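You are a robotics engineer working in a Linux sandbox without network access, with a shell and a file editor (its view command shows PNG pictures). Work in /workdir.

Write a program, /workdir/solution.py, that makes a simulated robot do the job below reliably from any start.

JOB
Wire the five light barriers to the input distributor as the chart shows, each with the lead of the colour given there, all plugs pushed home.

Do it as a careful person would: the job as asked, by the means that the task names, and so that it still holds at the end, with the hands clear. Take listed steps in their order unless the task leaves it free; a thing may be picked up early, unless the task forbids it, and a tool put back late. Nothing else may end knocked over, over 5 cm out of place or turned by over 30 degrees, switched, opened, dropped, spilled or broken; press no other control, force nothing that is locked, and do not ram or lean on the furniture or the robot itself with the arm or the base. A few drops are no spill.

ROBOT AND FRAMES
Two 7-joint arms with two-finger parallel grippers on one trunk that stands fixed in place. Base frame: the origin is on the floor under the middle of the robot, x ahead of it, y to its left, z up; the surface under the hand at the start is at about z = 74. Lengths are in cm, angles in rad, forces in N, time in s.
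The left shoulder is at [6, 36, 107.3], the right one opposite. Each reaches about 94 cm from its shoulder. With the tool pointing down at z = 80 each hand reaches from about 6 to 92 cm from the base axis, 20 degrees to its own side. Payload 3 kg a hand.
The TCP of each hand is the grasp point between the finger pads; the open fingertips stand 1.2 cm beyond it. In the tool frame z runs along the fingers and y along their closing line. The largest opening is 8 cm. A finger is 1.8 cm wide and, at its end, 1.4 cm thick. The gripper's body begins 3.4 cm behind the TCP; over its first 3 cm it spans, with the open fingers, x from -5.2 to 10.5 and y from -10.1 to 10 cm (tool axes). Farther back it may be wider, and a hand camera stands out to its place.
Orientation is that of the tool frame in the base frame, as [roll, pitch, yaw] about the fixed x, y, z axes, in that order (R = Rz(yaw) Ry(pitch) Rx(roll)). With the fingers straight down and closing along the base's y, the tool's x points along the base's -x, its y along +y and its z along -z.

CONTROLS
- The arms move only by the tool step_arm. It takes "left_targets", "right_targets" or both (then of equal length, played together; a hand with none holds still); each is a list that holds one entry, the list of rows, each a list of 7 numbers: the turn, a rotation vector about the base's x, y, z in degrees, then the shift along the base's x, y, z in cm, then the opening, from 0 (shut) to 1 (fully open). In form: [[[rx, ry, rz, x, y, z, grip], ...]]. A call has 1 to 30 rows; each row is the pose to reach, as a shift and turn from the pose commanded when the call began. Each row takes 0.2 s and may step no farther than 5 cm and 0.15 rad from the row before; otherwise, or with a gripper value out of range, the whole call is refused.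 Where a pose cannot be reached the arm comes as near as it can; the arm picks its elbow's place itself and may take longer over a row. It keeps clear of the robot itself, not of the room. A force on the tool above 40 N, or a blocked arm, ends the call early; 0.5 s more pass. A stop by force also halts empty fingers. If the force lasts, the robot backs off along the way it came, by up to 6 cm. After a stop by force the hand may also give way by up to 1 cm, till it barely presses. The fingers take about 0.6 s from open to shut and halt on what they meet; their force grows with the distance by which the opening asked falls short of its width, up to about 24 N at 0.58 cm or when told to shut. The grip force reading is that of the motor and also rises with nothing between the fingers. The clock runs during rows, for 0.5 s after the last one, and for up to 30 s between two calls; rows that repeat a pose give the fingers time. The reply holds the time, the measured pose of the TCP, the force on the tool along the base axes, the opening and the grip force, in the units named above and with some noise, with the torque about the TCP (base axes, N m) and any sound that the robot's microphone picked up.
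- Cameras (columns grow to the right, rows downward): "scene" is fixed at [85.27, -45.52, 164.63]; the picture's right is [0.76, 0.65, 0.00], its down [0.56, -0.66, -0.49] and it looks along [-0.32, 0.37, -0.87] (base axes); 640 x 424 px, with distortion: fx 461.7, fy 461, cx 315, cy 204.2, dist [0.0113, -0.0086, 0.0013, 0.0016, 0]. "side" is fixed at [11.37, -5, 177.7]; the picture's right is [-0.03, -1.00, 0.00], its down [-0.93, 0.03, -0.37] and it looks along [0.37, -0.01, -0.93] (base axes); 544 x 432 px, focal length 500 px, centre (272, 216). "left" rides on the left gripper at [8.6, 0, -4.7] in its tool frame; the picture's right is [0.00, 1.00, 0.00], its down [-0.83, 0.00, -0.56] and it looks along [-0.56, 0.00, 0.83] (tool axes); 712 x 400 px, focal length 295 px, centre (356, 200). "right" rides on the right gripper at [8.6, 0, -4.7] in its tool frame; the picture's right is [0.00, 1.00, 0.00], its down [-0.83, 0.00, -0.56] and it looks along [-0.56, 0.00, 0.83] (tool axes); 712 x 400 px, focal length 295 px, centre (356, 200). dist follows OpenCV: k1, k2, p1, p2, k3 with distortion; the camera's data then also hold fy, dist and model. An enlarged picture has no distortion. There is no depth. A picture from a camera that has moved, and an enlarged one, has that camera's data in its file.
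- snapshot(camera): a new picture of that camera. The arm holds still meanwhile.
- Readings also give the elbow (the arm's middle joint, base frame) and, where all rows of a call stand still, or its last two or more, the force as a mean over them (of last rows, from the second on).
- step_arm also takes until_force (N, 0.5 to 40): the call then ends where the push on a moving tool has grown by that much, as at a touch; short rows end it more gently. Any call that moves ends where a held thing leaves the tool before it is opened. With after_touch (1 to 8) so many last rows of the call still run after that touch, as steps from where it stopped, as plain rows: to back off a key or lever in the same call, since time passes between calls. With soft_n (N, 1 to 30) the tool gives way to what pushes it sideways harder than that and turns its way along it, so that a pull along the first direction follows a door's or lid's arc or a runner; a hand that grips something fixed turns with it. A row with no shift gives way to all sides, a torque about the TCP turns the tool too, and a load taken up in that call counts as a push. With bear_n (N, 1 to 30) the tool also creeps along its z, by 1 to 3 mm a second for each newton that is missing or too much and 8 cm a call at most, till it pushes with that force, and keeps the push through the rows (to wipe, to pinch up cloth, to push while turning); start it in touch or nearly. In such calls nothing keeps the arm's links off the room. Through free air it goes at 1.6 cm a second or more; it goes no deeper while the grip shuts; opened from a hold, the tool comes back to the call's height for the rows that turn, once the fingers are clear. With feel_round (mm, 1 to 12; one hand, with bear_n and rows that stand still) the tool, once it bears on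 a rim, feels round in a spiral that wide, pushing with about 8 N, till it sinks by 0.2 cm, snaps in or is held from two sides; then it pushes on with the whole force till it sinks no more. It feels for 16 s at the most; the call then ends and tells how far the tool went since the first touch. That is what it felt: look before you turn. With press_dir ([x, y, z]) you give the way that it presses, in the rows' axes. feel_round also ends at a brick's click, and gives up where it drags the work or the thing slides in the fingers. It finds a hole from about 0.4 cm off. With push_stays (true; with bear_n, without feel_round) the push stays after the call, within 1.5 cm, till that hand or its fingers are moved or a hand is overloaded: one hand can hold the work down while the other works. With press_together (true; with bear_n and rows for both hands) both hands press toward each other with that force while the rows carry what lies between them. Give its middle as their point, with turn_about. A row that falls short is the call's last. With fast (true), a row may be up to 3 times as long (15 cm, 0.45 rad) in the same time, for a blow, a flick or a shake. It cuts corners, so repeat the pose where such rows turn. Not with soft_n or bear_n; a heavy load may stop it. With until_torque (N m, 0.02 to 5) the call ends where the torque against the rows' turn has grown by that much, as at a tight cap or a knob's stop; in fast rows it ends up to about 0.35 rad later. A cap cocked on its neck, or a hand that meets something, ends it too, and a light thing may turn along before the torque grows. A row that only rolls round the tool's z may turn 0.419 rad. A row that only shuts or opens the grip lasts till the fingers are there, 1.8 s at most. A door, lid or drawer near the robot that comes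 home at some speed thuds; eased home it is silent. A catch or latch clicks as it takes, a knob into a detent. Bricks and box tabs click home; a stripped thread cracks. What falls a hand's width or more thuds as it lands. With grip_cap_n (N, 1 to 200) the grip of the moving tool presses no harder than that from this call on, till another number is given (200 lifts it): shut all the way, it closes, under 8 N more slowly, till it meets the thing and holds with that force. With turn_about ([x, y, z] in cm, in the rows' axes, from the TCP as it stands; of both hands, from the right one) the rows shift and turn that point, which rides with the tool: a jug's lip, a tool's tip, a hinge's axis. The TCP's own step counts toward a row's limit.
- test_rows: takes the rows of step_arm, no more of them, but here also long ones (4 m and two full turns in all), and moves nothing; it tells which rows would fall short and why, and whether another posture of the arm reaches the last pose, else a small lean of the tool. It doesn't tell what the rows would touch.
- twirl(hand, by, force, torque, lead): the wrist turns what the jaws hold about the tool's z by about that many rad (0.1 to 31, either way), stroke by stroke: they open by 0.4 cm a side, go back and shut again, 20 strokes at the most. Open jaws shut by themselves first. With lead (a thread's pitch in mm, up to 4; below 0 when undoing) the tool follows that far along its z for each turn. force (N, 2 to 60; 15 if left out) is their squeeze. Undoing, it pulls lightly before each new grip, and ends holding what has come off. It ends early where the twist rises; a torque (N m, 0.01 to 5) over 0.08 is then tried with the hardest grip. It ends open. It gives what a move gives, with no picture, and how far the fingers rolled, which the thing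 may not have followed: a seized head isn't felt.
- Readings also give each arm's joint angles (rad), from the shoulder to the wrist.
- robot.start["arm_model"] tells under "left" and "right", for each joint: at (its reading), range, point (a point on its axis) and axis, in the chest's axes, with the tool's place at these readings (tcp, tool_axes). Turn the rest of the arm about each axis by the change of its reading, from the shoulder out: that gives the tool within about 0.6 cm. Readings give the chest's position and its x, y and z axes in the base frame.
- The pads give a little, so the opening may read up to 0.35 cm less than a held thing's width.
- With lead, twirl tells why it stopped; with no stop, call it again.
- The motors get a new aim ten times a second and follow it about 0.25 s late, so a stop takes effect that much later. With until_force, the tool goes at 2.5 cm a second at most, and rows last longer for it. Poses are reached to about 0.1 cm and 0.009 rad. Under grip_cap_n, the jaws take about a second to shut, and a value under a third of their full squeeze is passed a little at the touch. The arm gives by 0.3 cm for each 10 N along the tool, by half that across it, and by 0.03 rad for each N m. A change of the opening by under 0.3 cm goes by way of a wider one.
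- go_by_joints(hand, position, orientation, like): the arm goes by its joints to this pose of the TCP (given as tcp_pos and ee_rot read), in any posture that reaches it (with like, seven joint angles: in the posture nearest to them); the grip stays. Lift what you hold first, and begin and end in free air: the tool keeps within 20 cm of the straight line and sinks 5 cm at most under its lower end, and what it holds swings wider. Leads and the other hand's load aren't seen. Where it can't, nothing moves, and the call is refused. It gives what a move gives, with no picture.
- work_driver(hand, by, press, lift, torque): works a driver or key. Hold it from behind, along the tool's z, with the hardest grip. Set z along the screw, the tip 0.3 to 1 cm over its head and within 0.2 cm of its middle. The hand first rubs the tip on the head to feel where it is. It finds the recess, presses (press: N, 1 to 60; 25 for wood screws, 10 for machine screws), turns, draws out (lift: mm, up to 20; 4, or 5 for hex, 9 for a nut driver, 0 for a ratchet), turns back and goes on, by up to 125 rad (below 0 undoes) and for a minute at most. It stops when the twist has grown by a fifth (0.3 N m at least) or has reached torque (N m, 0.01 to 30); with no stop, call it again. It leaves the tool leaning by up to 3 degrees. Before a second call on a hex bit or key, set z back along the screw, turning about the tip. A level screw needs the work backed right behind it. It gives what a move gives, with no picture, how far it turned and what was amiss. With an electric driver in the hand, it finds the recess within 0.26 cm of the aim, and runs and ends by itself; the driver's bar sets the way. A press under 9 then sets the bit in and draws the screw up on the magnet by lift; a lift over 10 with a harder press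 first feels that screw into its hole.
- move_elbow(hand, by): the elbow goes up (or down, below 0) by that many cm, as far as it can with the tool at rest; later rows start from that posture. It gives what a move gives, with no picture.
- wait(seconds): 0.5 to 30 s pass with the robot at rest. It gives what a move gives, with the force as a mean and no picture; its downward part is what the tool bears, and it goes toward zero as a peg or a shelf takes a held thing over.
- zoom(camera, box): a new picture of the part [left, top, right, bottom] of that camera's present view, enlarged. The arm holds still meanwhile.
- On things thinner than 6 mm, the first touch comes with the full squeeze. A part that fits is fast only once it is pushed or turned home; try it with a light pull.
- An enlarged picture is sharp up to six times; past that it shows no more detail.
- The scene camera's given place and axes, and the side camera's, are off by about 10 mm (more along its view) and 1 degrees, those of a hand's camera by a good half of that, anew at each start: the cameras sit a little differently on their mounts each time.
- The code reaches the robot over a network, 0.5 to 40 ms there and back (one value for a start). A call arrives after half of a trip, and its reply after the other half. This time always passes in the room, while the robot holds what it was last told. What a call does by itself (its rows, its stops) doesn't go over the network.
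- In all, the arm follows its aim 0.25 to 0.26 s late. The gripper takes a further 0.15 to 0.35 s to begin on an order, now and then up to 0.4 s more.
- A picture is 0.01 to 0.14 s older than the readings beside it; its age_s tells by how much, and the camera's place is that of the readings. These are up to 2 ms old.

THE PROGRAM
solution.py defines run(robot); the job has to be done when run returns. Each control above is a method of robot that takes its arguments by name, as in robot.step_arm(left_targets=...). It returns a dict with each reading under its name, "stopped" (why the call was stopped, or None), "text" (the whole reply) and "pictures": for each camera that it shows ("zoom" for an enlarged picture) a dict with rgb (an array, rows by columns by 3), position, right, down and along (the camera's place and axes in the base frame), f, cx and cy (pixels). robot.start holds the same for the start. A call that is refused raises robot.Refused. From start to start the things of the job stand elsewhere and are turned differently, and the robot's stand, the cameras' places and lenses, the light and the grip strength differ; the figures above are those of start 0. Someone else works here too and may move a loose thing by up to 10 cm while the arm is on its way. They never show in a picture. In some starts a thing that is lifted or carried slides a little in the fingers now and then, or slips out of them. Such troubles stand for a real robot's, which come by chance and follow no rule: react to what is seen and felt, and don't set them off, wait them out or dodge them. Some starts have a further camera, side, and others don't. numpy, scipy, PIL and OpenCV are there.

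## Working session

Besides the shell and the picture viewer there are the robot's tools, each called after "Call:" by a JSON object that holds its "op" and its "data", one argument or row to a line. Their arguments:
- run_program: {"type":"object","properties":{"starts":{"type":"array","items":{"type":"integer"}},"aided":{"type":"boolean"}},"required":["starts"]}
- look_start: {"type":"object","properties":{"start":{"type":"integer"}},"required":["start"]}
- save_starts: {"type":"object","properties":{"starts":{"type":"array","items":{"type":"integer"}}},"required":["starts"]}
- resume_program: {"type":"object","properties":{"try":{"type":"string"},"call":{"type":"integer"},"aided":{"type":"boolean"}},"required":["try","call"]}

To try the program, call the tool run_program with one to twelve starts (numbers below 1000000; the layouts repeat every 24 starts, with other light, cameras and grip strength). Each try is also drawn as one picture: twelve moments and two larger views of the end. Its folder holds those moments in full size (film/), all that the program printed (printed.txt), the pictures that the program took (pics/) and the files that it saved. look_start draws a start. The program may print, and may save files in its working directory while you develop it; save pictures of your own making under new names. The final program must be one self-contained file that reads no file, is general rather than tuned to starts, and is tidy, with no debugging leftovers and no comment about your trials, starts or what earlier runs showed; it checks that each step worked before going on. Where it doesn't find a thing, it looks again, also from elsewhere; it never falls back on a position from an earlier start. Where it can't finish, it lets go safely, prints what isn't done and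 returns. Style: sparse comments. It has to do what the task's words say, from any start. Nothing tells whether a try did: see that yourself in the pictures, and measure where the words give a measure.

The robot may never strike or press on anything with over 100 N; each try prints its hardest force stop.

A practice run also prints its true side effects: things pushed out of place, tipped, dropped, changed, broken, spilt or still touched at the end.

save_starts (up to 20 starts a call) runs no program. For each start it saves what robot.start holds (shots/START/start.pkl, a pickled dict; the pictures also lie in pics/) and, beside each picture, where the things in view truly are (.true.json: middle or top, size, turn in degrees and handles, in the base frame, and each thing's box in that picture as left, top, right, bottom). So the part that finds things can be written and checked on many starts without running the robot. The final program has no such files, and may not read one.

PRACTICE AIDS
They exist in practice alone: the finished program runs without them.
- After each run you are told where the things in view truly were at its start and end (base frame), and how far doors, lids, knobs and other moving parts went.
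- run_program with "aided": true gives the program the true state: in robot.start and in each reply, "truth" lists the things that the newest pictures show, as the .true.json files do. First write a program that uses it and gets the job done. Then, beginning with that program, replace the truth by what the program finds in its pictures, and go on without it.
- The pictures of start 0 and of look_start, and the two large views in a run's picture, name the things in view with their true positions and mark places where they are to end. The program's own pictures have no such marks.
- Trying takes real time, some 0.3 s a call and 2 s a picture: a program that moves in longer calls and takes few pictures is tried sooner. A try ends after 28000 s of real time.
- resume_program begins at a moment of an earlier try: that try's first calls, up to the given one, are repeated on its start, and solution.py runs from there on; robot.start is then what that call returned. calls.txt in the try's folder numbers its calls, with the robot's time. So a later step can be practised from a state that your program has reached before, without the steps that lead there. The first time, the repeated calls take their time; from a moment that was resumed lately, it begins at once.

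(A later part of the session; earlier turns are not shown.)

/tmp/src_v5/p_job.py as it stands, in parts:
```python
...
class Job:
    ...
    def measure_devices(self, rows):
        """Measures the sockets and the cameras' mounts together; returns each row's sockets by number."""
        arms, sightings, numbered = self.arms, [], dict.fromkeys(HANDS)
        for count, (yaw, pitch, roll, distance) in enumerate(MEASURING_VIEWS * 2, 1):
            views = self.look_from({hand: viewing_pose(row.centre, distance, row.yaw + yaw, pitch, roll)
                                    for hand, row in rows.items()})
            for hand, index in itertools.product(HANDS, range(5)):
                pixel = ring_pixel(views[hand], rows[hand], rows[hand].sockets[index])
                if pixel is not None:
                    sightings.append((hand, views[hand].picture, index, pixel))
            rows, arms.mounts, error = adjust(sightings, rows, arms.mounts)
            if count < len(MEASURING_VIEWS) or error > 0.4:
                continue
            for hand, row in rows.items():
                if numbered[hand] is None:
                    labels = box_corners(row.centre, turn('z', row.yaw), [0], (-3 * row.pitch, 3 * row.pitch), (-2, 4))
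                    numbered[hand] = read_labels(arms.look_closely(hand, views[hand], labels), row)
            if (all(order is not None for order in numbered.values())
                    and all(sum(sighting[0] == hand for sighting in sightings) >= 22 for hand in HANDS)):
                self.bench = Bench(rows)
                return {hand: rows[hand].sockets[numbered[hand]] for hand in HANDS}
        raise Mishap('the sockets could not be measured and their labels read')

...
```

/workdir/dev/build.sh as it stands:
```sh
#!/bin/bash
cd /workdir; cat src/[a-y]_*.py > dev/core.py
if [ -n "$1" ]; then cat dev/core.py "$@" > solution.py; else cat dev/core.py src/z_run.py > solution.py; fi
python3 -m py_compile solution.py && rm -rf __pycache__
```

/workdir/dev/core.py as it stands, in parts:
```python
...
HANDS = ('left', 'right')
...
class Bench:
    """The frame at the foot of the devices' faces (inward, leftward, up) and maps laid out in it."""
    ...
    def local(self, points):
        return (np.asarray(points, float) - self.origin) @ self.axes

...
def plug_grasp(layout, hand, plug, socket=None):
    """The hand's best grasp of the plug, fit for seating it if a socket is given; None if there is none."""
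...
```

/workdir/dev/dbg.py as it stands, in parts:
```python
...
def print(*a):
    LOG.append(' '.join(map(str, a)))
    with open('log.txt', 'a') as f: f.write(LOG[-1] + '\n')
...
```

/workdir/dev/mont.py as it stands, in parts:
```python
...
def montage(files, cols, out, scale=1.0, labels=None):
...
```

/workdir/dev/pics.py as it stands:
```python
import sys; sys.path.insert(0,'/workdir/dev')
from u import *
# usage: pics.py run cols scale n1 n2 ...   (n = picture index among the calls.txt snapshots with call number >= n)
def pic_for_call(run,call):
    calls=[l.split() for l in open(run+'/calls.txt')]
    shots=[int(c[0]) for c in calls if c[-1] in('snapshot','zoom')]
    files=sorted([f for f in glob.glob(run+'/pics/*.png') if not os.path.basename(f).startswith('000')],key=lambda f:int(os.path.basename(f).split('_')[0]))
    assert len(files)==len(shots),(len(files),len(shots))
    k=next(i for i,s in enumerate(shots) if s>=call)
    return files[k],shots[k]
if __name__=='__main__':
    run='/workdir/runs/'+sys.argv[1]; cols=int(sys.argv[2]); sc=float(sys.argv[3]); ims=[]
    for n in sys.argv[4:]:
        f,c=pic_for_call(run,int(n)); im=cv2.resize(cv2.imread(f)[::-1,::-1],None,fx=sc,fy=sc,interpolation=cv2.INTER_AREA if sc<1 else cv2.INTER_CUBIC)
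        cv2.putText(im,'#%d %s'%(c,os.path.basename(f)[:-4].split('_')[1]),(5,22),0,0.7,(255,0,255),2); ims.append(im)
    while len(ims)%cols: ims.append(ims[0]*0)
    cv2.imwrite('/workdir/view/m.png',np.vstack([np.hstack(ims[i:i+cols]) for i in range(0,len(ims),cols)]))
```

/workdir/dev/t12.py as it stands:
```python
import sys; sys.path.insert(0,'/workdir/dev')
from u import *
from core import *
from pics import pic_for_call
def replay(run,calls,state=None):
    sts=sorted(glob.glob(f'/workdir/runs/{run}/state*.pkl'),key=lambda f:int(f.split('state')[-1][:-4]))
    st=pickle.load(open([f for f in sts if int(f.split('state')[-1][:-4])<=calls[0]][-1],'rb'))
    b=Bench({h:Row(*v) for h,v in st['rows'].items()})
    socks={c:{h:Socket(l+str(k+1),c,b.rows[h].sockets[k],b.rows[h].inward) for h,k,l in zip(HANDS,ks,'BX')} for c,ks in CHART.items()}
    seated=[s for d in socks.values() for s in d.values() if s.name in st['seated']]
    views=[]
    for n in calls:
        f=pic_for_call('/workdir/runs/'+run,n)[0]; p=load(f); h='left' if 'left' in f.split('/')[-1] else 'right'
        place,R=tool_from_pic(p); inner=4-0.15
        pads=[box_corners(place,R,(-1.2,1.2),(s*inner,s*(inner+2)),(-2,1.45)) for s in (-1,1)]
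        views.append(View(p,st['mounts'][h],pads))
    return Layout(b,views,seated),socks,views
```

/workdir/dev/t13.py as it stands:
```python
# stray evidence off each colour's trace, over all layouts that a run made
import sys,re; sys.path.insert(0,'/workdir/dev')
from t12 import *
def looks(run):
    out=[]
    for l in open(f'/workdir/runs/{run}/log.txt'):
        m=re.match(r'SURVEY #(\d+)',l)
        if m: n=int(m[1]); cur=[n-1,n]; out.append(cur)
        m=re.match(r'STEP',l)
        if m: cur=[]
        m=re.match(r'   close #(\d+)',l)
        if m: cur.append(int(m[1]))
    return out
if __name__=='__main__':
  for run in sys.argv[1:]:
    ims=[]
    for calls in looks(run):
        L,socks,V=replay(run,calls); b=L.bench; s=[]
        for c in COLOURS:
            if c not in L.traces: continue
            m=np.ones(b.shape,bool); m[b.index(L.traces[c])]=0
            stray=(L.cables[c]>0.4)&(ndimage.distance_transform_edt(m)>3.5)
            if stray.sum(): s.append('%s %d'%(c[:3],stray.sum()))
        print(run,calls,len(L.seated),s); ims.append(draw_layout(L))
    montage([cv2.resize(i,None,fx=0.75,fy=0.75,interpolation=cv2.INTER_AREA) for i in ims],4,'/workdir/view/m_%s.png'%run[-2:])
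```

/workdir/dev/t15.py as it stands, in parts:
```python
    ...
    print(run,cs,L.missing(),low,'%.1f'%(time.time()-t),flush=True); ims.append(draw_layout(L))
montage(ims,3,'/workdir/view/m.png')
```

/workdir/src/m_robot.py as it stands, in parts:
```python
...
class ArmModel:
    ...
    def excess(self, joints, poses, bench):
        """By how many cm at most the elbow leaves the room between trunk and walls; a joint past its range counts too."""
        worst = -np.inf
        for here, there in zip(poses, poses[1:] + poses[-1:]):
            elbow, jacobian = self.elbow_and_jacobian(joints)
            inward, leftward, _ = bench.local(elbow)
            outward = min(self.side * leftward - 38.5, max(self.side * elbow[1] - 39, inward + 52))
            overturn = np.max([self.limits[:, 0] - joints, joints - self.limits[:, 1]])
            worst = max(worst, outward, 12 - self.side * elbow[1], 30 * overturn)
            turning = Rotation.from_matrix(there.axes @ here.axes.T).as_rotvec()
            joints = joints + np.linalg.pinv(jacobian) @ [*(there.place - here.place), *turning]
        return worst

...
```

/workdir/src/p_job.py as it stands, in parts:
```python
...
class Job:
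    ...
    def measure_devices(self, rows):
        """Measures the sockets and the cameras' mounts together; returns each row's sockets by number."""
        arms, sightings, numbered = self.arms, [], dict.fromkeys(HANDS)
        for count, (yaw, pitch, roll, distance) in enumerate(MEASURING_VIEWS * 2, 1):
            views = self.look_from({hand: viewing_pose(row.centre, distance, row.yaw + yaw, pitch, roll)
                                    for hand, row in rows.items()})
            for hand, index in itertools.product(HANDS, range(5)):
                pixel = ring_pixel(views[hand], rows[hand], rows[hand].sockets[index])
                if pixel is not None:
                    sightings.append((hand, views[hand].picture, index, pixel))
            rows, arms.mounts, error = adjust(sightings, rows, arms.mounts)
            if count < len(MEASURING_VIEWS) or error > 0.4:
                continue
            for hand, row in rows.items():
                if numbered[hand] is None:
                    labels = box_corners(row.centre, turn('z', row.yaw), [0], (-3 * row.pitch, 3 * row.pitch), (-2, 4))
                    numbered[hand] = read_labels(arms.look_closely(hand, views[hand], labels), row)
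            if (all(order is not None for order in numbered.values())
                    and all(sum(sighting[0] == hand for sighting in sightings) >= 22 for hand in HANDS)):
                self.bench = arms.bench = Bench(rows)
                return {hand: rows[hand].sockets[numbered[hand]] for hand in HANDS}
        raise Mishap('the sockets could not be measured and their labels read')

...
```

```bash
cd /workdir; python3 - <<'E'
p='src/m_robot.py'; s=open(p).read()
s=s.replace("""            worst = max(worst, outward, 12 - self.side * elbow[1], 30 * overturn)
""","""            worst = max(worst, outward, 12 - self.side * elbow[1], 30 * overturn, 8 * (abs(joints[2]) - 0.8))
""")
open(p,'w').write(s)
E
dev/build.sh dev/dbg.py
(python3 dev/t19.py $(cd runs; ls -d 018_start*) > /tmp/a.txt &  python3 dev/t19.py $(cd runs; ls -d 019_start*) > /tmp/b.txt; wait); cat /tmp/a.txt /tmp/b.txt
```

```text
018_start31 off 0 face 75 | l n2 worst 36.2 19 31 0.63 0.45 in 19 q7 -0.1 q3 0.6 dip 0.3 | r n3 worst 37 365 25 0.2 0 in 26 q7 -0.1 q3 0.5 dip 0.2 0.10s
018_start33 off -10 face 70 | l n22 worst 42.1 18 29 0.56 0.43 in 12 q7 -0.0 q3 0.9 dip 1.9 | r n5 worst 36.7 236 0 -0.55 -0.69 in 24 q7 -0.9 q3 0.9 dip 0.4 0.24s
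018_start34 off 0 face 75 | l n3 worst 36.4 18 31 0.63 0.45 in 17 q7 -0.1 q3 0.7 dip 0.5 | r n3 worst 38.1 267 23 0.29 0.25 in 17 q7 -1.4 q3 0.6 dip 0.2 0.07s
018_start35 off -5 face 75 | l n1 worst 37.8 17 31 0.64 0.34 in 16 q7 -0.0 q3 0.6 dip 0.1 | r n2 worst 36.3 352 5 -0.32 -0.51 in 22 q7 -0.2 q3 0.7 dip 0.0 0.08s
018_start36 off -5 face 80 | l n0 worst 37.2 18 34 0.79 0.32 in 21 q7 -0.0 q3 0.3 dip 0.0 | r n1 worst 35.6 94 9 -0.21 -0.66 in 20 q7 -0.2 q3 0.8 dip 0.5 0.19s
018_start37 off 0 face 65 | l n8 worst 37.1 296 22 0.27 0.43 in 20 q7 -1.8 q3 0.7 dip 0.5 | r n4 worst 39.1 35 -5 -0.61 -0.09 in 25 q7 -2.6 q3 0.7 dip 0.4 0.21s
018_start38 off -10 face 70 | l n24 worst 40.6 17 29 0.56 0.32 in 14 q7 -3.3 q3 0.9 dip 0.9 | r n1 worst 35 580 0 -0.51 -0.61 in 19 q7 -1.6 q3 0.7 dip 0.2 0.30s
018_start39 off -10 face 80 | l n7 worst 40.7 17 35 0.87 0.38 in 13 q7 -0.1 q3 0.8 dip 1.1 | r n1 worst 32.4 131 6 -0.3 -0.68 in 22 q7 -0.3 q3 0.7 dip 1.1 0.27s
019_start37 off 0 face 65 | l n4 worst 35.3 231 16 -0.01 -0.03 in 21 q7 -2.0 q3 0.5 dip 1.0 | r n6 worst 38.7 36 -5 -0.6 -0.07 in 24 q7 -0.2 q3 0.4 dip 0.5 0.24s
019_start38 off -10 face 70 | l n21 worst 39.8 57 22 -0.39 -0.13 in 12 q7 -1.1 q3 0.8 dip 1.2 | r n4 worst 34.8 403 0 -0.51 -0.6 in 22 q7 -1.6 q3 0.8 dip 0.3 0.20s
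019_start40 off -5 face 75 | l n2 worst 38.6 134 25 0.37 -0.08 in 22 q7 -0.0 q3 0.3 dip 0.3 | r n4 worst 38 212 5 -0.35 -0.64 in 19 q7 -0.3 q3 0.8 dip 1.2 0.20s
019_start41 off 0 face 75 | l n6 worst 35 22 30 0.6 0.37 in 17 q7 -0.5 q3 0.8 dip 1.0 | r n1 worst 36.9 316 5 -0.28 -0.06 in 25 q7 -0.1 q3 0.7 dip 0.0 0.19s
019_start42 off 0 face 75 | l n3 worst 37.9 275 27 0.26 0.09 in 21 q7 -0.2 q3 0.7 dip 1.0 | r n4 worst 38.8 81 7 -0.25 -0.31 in 16 q7 -0.2 q3 0.8 dip 0.8 0.20s
019_start43 off -5 face 80 | l n1 worst 37.6 310 30 0.59 -0.05 in 16 q7 -0.1 q3 0.7 dip 0.9 | r n0 worst 33.9 72 35 0.82 0.17 in 27 q7 -1.7 q3 0.3 dip 0.0 0.18s
019_start44 off 0 face 75 | l n2 worst 36.3 220 25 0.2 -0.07 in 27 q7 -0.1 q3 0.4 dip 0.0 | r n1 worst 39.2 145 6 -0.29 -0.31 in 18 q7 -1.7 q3 0.6 dip 0.0 0.11s
019_start45 off 0 face 70 | l n5 worst 34.5 61 33 0.51 -0.22 in 21 q7 -0.2 q3 0.6 dip 0.3 | r n4 worst 38.7 182 0 -0.44 -0.13 in 24 q7 -0.1 q3 0.4 dip 0.3 0.21s
019_start46 off 0 face 75 | l n2 worst 32.8 103 32 0.68 -0.09 in 22 q7 -1.7 q3 0.6 dip 0.0 | r n2 worst 38.9 163 6 -0.27 -0.31 in 21 q7 -0.1 q3 0.6 dip 0.0 0.09s
019_start47 off 0 face 75 | l n2 worst 34.4 96 27 0.37 0.16 in 18 q7 -1.6 q3 0.6 dip 0.2 | r n2 worst 38.4 197 25 0.38 0.27 in 17 q7 -0.1 q3 0.4 dip 0.5 0.13s
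```

```bash
cd /workdir; python3 - <<'E'
p='src/p_job.py'; s=open(p).read()
s=s.replace("""        arms, sightings, numbered = self.arms, [], dict.fromkeys(HANDS)
""","""        arms, sightings, numbered = self.arms, [], dict.fromkeys(HANDS)
        arms.bench = Bench(rows)
""").replace("self.bench = arms.bench = Bench(rows)","self.bench = Bench(rows)")
open(p,'w').write(s)
import re,glob,collections
W=collections.defaultdict(list)
for f in sorted(glob.glob('runs/01[5-9]_*/log.txt')):
    last=None
    for l in open(f):
        if l.startswith('STEP'): last=l
        m=re.search(r'push #(\d+).* w ([\d.]+)',l)
        if m and last:
            w=float(m.group(2)); g=re.search(r's([\d.]+) k(-?\d+) p(-?\d+) r(-?\d+) d([\d.]+)',last)
            W[g.group(1),g.group(5)].append(w)
            if w>1.43 or w<1.3: print(f[5:16],last.strip()[:80],l.strip()[:70])
for k in sorted(W): print(k,len(W[k]),min(W[k]),sorted(W[k])[len(W[k])//2],max(W[k]))
E
```

```text
019_start41 STEP 14.1 black/left/seat B5 (-19.8 18.1 0.8) s3.7 k0 p0 r0 d0.96 c1.4 push #222 True sank 1.15 off [ 0.09 -0.16 -0.17] w 1.53 pitch 0.0
('3.0', '0.68') 5 1.35 1.38 1.38
('3.0', '0.82') 1 1.37 1.37 1.37
('3.0', '0.96') 2 1.31 1.38 1.38
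('3.4', '0.68') 5 1.34 1.37 1.4
('3.7', '0.68') 136 1.31 1.37 1.42
('3.7', '0.82') 3 1.35 1.36 1.4
('3.7', '0.96') 25 1.31 1.35 1.53
('4.1', '0.68') 2 1.34 1.39 1.39
```

```bash
cd /workdir; cut -c1-230 runs/019_start38/log.txt | sed -n 1,75p; python3 dev/t13.py 019_start38 >/dev/null
```

```text
SURVEY #32 t=26 bla(-19,-27,-98|0.78) bla(-11,26,81|0.76) blu(-18,33,84|0.83) blu(-24,-20,-95|0.81) gre(-1,34,85|0.77) gre(-5,-19,-97|0.75) red(-14,-26,-119|0.80) red(-5,26,88|0.79) yel(-3,15,86|0.82) yel(-8,-37,-102|0.78) 
   close #35 (-11.0 25.9 0.8) from (-10.9 25.4 19.8)
STEP 3.0 black/left/lay  (-10.9 25.9 0.8) s3.7 k0 p0 r0 d0.68 c0.0 to (-12.0 27.8 1.5) 82
SURVEY #53 t=66 bla(-12,28,83|0.78) bla(-19,-25,-98|0.76) blu(-18,33,84|0.82) blu(-24,-20,-95|0.81) gre(-5,-19,-96|0.76) gre(-1,34,86|0.75) red(-14,-26,-119|0.80) red(-5,26,87|0.78) yel(-3,15,86|0.83) yel(-8,-37,-101|0.79) 
   close #56 (-5.3 25.8 0.8) from (-5.3 25.4 19.8)
   close #59 (-13.8 -26.0 0.8) from (-14.2 -25.7 21.0)
STEP 4.0 red/right/spread  (-13.7 -26.0 0.8) s3.5 k180 p0 r0 d0.68 c0.6 tow (-15.9 -10.4 28.0)>(-24.0 -38.0 28.0) rest (-12.8 0.1 0.8)
   close #75 (-12.8 0.1 0.8) from (-12.7 -0.5 19.8)
   second (-11.1 2.0 0.8) yaw 74 s4.3 k0 p0 r0 d0.68 c0.6
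SURVEY #100 t=158 bla(-12,28,83|0.77) bla(-19,-25,-98|0.75) blu(-18,33,78|0.83) blu(-24,-20,-95|0.83) gre(-5,-19,-97|0.77) gre(-1,34,85|0.76) red(-16,25,91|0.83) red(-15,-28,-89|0.80) yel(-3,15,85|0.84) yel(-8,-37,-102|0.79) 
   close #104 (-8.3 -37.4 0.8) from (-8.6 -37.4 21.0)
STEP 6.3 yellow/right/spread  (-8.2 -37.5 0.8) s3.5 k0 p0 r0 d0.68 c0.1 tow (-16.8 -13.8 36.0)>(-27.0 -36.0 36.0) rest (-12.8 -5.0 0.8)
   close #120 (-12.8 -5.0 0.8) from (-15.6 -5.7 19.9)
Trying again: the other yellow plug did not come free.
GAPS #135  | least q -
SURVEY #138 t=229 bla(-19,-25,-98|0.76) bla(-12,28,82|0.75) blu(-18,33,78|0.83) blu(-23,-20,-96|0.82) gre(-7,19,66|0.82) gre(-4,-24,-16|0.76) red(-16,25,90|0.84) red(-15,-28,-90|0.82) yel(-17,0,87|0.87) yel(-23,-40,-59|0.80) 
   close #141 (-17.6 32.9 0.8) from (-17.5 32.2 19.8)
STEP 7.3 blue/left/spread  (-17.6 32.9 0.8) s3.5 k0 p0 r0 d0.68 c0.1 tow (-23.9 23.0 20.0)>(-24.0 30.0 20.0) rest (-23.4 -15.0 0.8)
   close #155 (-23.4 -15.0 0.8) from (-23.7 -14.8 21.0)
Trying again: the other blue plug did not come free.
GAPS #170  | least q -
SURVEY #173 t=286 bla(-12,28,83|0.78) bla(-19,-25,-99|0.75) blu(-18,35,85|0.83) blu(-24,-17,-98|0.80) gre(-7,19,65|0.79) gre(-4,-24,-16|0.74) red(-16,25,90|0.84) red(-15,-28,-90|0.82) yel(-17,1,86|0.87) yel(-23,-40,-60|0.79) 
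   close #176 (-4.3 -23.9 0.8) from (-4.5 -23.9 21.0)
STEP 7.0 green/right/spread  (-4.2 -23.9 0.8) s4.3 k0 p-12 r6 d0.96 c2.2 tow (-20.9 -21.1 20.0)>(-27.0 -38.0 20.0) rest (-12.1 3.6 0.8)
   close #192 (-12.1 3.6 0.8) from (-12.0 3.0 19.8)
   second (-14.0 0.5 0.8) yaw 55 s1.1 k0 p0 r0 d0.96 c3.2
SURVEY #220 t=362 bla(-12,28,82|0.77) bla(-19,-25,-98|0.70) blu(-25,-17,-103|0.82) blu(-18,35,85|0.81) gre(-22,22,89|0.81) gre(-22,-31,-86|0.78) red(-16,25,90|0.82) red(-15,-28,-90|0.80) yel(-18,8,53|0.85) yel(-26,-39,-55|0.81) 
   close #223 (-22.0 -30.8 0.8) from (-22.2 -30.5 20.9)
STEP 17.9 green/right/seat X4 (-22.0 -30.9 0.8) s3.7 k0 p0 r0 d0.68 c0.0
   lower #231 left -0.14
   push #241 True sank 1.28 off [-0.15 -0.15  0.1 ] w 1.41 pitch 0.0
SURVEY #246 t=407 bla(-12,28,83|0.76) bla(-19,-25,-98|0.71) blu(-25,-17,-102|0.81) blu(-18,35,85|0.81) gre(-21,21,94|0.81) red(-16,25,90|0.82) red(-15,-28,-90|0.81) yel(-26,-39,-54|0.82) yel(-19,7,63|0.81) 
   close #249 (-26.3 -38.8 0.8) from (-26.6 -37.8 21.0)
STEP 14.7 yellow/right/seat X2 (-26.3 -38.9 0.8) s3.7 k0 p0 r0 d0.68 c0.0
   push #265 True sank 1.33 off [-0.03 -0.11  0.15] w 1.41 pitch 0.0
SURVEY #270 t=464 bla(-12,28,83|0.76) bla(-19,-25,-98|0.74) blu(-18,35,85|0.81) blu(-24,-17,-102|0.71) gre(-21,21,93|0.81) red(-16,25,90|0.83) red(-15,-28,-90|0.80) yel(-18,7,61|0.82) 
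   close #274 (-18.5 6.8 0.8) from (-18.4 6.4 19.9)
STEP 8.7 yellow/left/seat B1 (-18.5 6.8 0.8) s3.7 k0 p0 r0 d0.96 c1.4
   #280 l ['until_force'] [51.24, -3.11, 76.0] [0.8, -0.8, 1.3] 2.42 in row 9 (left hand): the force on the tool changed by as much as w []
   lower #281 left 0.30
Trying again: the fingers landed on something.
GAPS #285 X2 0.01 X4 -0.05 | least q 0.66
SURVEY #288 t=492 bla(-12,28,82|0.78) bla(-19,-25,-99|0.71) blu(-18,35,85|0.82) blu(-24,-17,-103|0.70) gre(-21,21,92|0.81) red(-15,-28,-90|0.83) red(-16,25,91|0.82) yel(-19,7,61|0.83) 
   close #291 (-18.5 6.9 0.8) from (-18.4 6.3 19.8)
STEP 8.7 yellow/left/seat B1 (-18.5 6.9 0.8) s3.7 k0 p0 r0 d0.96 c1.4
   #299 l ['until_force'] [51.32, -3.08, 75.99] [0.8, -0.6, 1.5] 2.43 in row 11 (left hand): the force on the tool changed by as much as  []
   lower #300 left 0.29
Trying again: the fingers landed on something.
GAPS #304 X2 0.01 X4 -0.01 | least q 0.65
SURVEY #307 t=519 bla(-19,-25,-98|0.77) bla(-12,28,83|0.77) blu(-18,35,85|0.80) blu(-24,-17,-103|0.71) gre(-21,21,92|0.79) red(-16,25,90|0.81) red(-15,-28,-90|0.81) yel(-19,7,62|0.82) 
   close #310 (-21.4 20.8 0.8) from (-21.4 20.2 19.8)
STEP 16.6 green/left/seat B2 (-21.3 20.7 0.8) s3.7 k-10 p0 r0 d0.96 c1.9
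   push #328 True sank 1.18 off [-0.04  0.03  0.06] w 1.35 pitch 0.0
SURVEY #333 t=568 bla(-12,28,83|0.78) bla(-19,-25,-99|0.72) blu(-18,35,85|0.82) blu(-25,-17,-104|0.80) red(-15,-28,-90|0.82) red(-16,25,90|0.82) yel(-18,13,93|0.82) 
   close #336 (-18.5 12.8 0.8) from (-18.4 12.2 19.8)
STEP 12.0 yellow/left/lay  (-18.4 12.7 0.8) s3.5 k180 p0 r0 d0.96 c12.0 to (-22.9 20.5 1.8) -88
SURVEY #352 t=604 bla(-12,28,82|0.74) bla(-19,-25,-99|0.73) blu(-18,35,85|0.82) blu(-25,-17,-105|0.81) red(-16,25,90|0.82) red(-15,-28,-90|0.82) yel(-23,21,103|0.82) 
   close #355 (-24.6 -17.4 0.8) from (-24.7 -17.2 21.0)
STEP 13.9 blue/right/seat X1 (-24.5 -17.3 0.8) s3.7 k10 p0 r0 d0.68 c0.4
   push #371 True sank 1.19 off [-0.16 -0.09  0.09] w 1.36 pitch 0.0
SURVEY #376 t=656 bla(-12,28,82|0.75) bla(-19,-25,-98|0.73) blu(-18,34,84|0.81) red(-15,-28,-90|0.81) red(-16,25,91|0.80) yel(-23,21,103|0.83) 
   close #379 (-18.0 33.9 0.8) from (-17.8 33.2 19.9)
STEP 14.2 blue/left/seat B3 (-18.0 33.9 0.8) s3.7 k0 p0 r0 d0.68 c0.0
   push #397 True sank 1.14 off [-0.21  0.06  0.01] w 1.39 pitch 0.0
SURVEY #402 t=711 bla(-19,-25,-98|0.78) bla(-12,28,82|0.76) red(-16,25,90|0.83) red(-15,-28,-90|0.81) yel(-23,20,113|0.81) 
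   close #405 (-22.9 20.3 0.8) from (-22.8 19.7 19.9)
STEP 11.7 yellow/left/seat B1 (-22.9 20.3 0.8) s3.7 k-32 p0 r0 d0.68 c1.3
   push #423 True sank 1.19 off [-0.31  0.04 -0.06] w 1.39 pitch 0.0
SURVEY #428 t=761 bla(-12,28,83|0.79) bla(-19,-25,-98|0.76) red(-15,-28,-90|0.81) red(-16,25,91|0.81) 
   close #431 (-18.8 -24.6 0.8) from (-19.3 -24.4 20.9)
STEP 17.2 black/right/seat X3 (-18.8 -24.6 0.8) s3.7 k0 p0 r0 d0.68 c0.0
   push #447 True sank 1.26 off [-0.18 -0.16  0.13] w 1.38 pitch 0.0
SURVEY #452 t=806 bla(-12,26,81|0.75) red(-16,25,90|0.81) red(-15,-28,-90|0.80) 
   close #455 (-16.0 25.0 0.8) from (-15.9 24.5 19.7)
STEP 23.7 red/left/lay  (-16.0 24.9 0.8) s4.3 k-40 p0 r0 d0.96 c6.4 to (-20.9 24.2 1.8) 97
```

View /workdir/view/m_38.png

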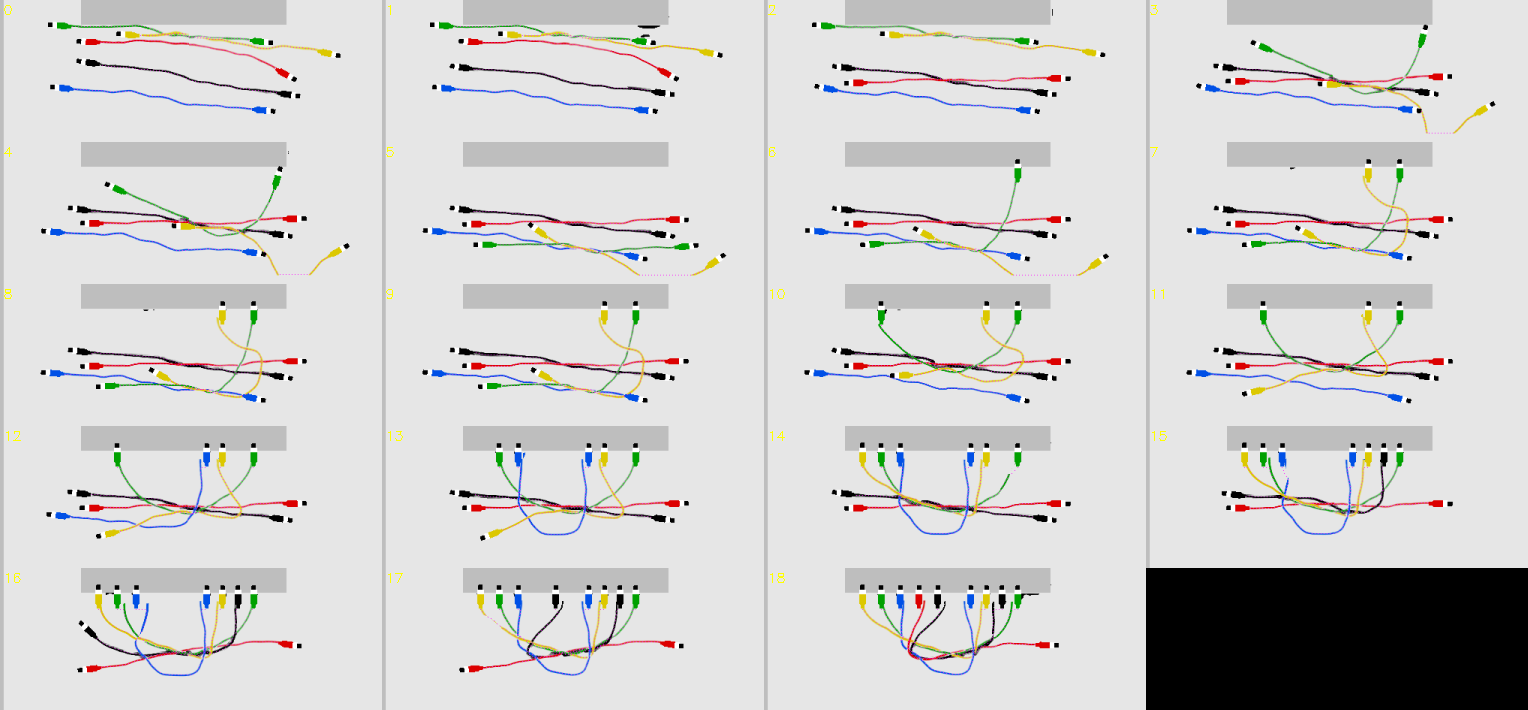

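```bash
cd /workdir; dev/build.sh dev/dbg.py; cat dev/t12.py; grep -B2 "did not come free" runs/01[89]_*/log.txt | grep -v "^--" | cut -c1-200
```

```text
import sys; sys.path.insert(0,'/workdir/dev')
from u import *
from core import *
from pics import pic_for_call
def replay(run,calls,state=None):
    sts=sorted(glob.glob(f'/workdir/runs/{run}/state*.pkl'),key=lambda f:int(f.split('state')[-1][:-4]))
    st=pickle.load(open([f for f in sts if int(f.split('state')[-1][:-4])<=calls[0]][-1],'rb'))
    b=Bench({h:Row(*v) for h,v in st['rows'].items()})
    socks={c:{h:Socket(l+str(k+1),c,b.rows[h].sockets[k],b.rows[h].inward) for h,k,l in zip(HANDS,ks,'BX')} for c,ks in CHART.items()}
    seated=[s for d in socks.values() for s in d.values() if s.name in st['seated']]
    views=[]
    for n in calls:
        f=pic_for_call('/workdir/runs/'+run,n)[0]; p=load(f); h='left' if 'left' in f.split('/')[-1] else 'right'
        place,R=tool_from_pic(p); inner=4-0.15
        pads=[box_corners(place,R,(-1.2,1.2),(s*inner,s*(inner+2)),(-2,1.45)) for s in (-1,1)]
        views.append(View(p,st['mounts'][h],pads))
    return Layout(b,views,seated),socks,views
runs/018_start33/log.txt-STEP 7.6 black/left/spread  (-13.2 25.2 0.8) s3.5 k0 p0 r0 d0.68 c0.1 tow (-21.5 15.9 20.0)>(-21.0 30.0 20.0) rest (-22.5 -14.9 0.8)
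runs/018_start33/log.txt-   close #121 (-22.5 -14.9 0.8) from (-21.9 -14.5 20.0)
runs/018_start33/log.txt:Trying again: the other black plug did not come free.
runs/018_start34/log.txt-STEP 10.4 red/left/spread  (-14.2 29.3 0.7) s3.5 k0 p0 r0 d0.68 c0.1 tow (-19.2 6.1 36.0)>(-27.0 22.0 36.0) rest (-12.1 -8.6 0.7)
runs/018_start34/log.txt-   close #333 (-12.1 -8.6 0.7) from (-12.2 -8.6 21.2)
runs/018_start34/log.txt:Trying again: the other red plug did not come free.
runs/019_start38/log.txt-STEP 6.3 yellow/right/spread  (-8.2 -37.5 0.8) s3.5 k0 p0 r0 d0.68 c0.1 tow (-16.8 -13.8 36.0)>(-27.0 -36.0 36.0) rest (-12.8 -5.0 0.8)
runs/019_start38/log.txt-   close #120 (-12.8 -5.0 0.8) from (-15.6 -5.7 19.9)
runs/019_start38/log.txt:Trying again: the other yellow plug did not come free.
runs/019_start38/log.txt-STEP 7.3 blue/left/spread  (-17.6 32.9 0.8) s3.5 k0 p0 r0 d0.68 c0.1 tow (-23.9 23.0 20.0)>(-24.0 30.0 20.0) rest (-23.4 -15.0 0.8)
runs/019_start38/log.txt-   close #155 (-23.4 -15.0 0.8) from (-23.7 -14.8 21.0)
runs/019_start38/log.txt:Trying again: the other blue plug did not come free.
runs/019_start40/log.txt-STEP 3.7 green/left/spread  (-11.6 33.8 0.8) s3.5 k0 p0 r0 d0.68 c0.1 tow (-15.6 10.6 36.0)>(-27.0 36.0 36.0) rest (-13.1 4.9 0.8)
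runs/019_start40/log.txt-   close #123 (-13.1 4.9 0.8) from (-12.7 4.7 20.0)
runs/019_start40/log.txt:Trying again: the other green plug did not come free.
```

```bash
cd /workdir; cat > dev/t20.py <<'E'
from t12 import *
ims=[]
for run,n,col,h in (('018_start33',121,'black','right'),('018_start34',333,'red','right'),('019_start38',120,'yellow','left'),('019_start38',155,'blue','right'),('019_start40',123,'green','right')):
    L,socks,V=replay(run,[n]); im=np.ascontiguousarray(V[0].rgb[::-1,::-1]); cv2.putText(im,'%s #%d'%(run,n),(5,20),0,0.6,(255,0,255),2); ims.append(im)
    for p in L.loose:
        if p.colour==col:
            g=plug_grasp(L,h,p); print(run,col,L.bench.local(p.middle).round(1),round(p.yaw),'q%.2f'%p.quality,g and (g.along,g.skew,g.pitch,g.depth,round(g.cost,1)))
montage(ims,2,'/workdir/view/m.png')
E
cd dev; python3 t20.py
```

```text
018_start33 black [-23.  -17.6   0.8] -90 q0.58 None
018_start34 red [-11.8  -4.9   0.7] -51 q0.83 (np.float64(1.9), np.float64(20.0), np.float64(0.0), np.float64(0.96), np.float64(13.4))
019_start38 yellow [-15.    0.5   0.8] 67 q0.83 (np.float64(3.5), np.float64(0.0), np.float64(0.0), np.float64(0.96), np.float64(11.5))
019_start38 blue [-23.6 -18.    0.8] -100 q0.84 (np.float64(3.5), np.float64(0.0), np.float64(0.0), np.float64(0.96), np.float64(11.6))
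019_start40 green [-10.3   1.2   0.8] -55 q0.87 (np.float64(3.5), np.float64(20.0), np.float64(0.0), np.float64(0.96), np.float64(12.3))
```

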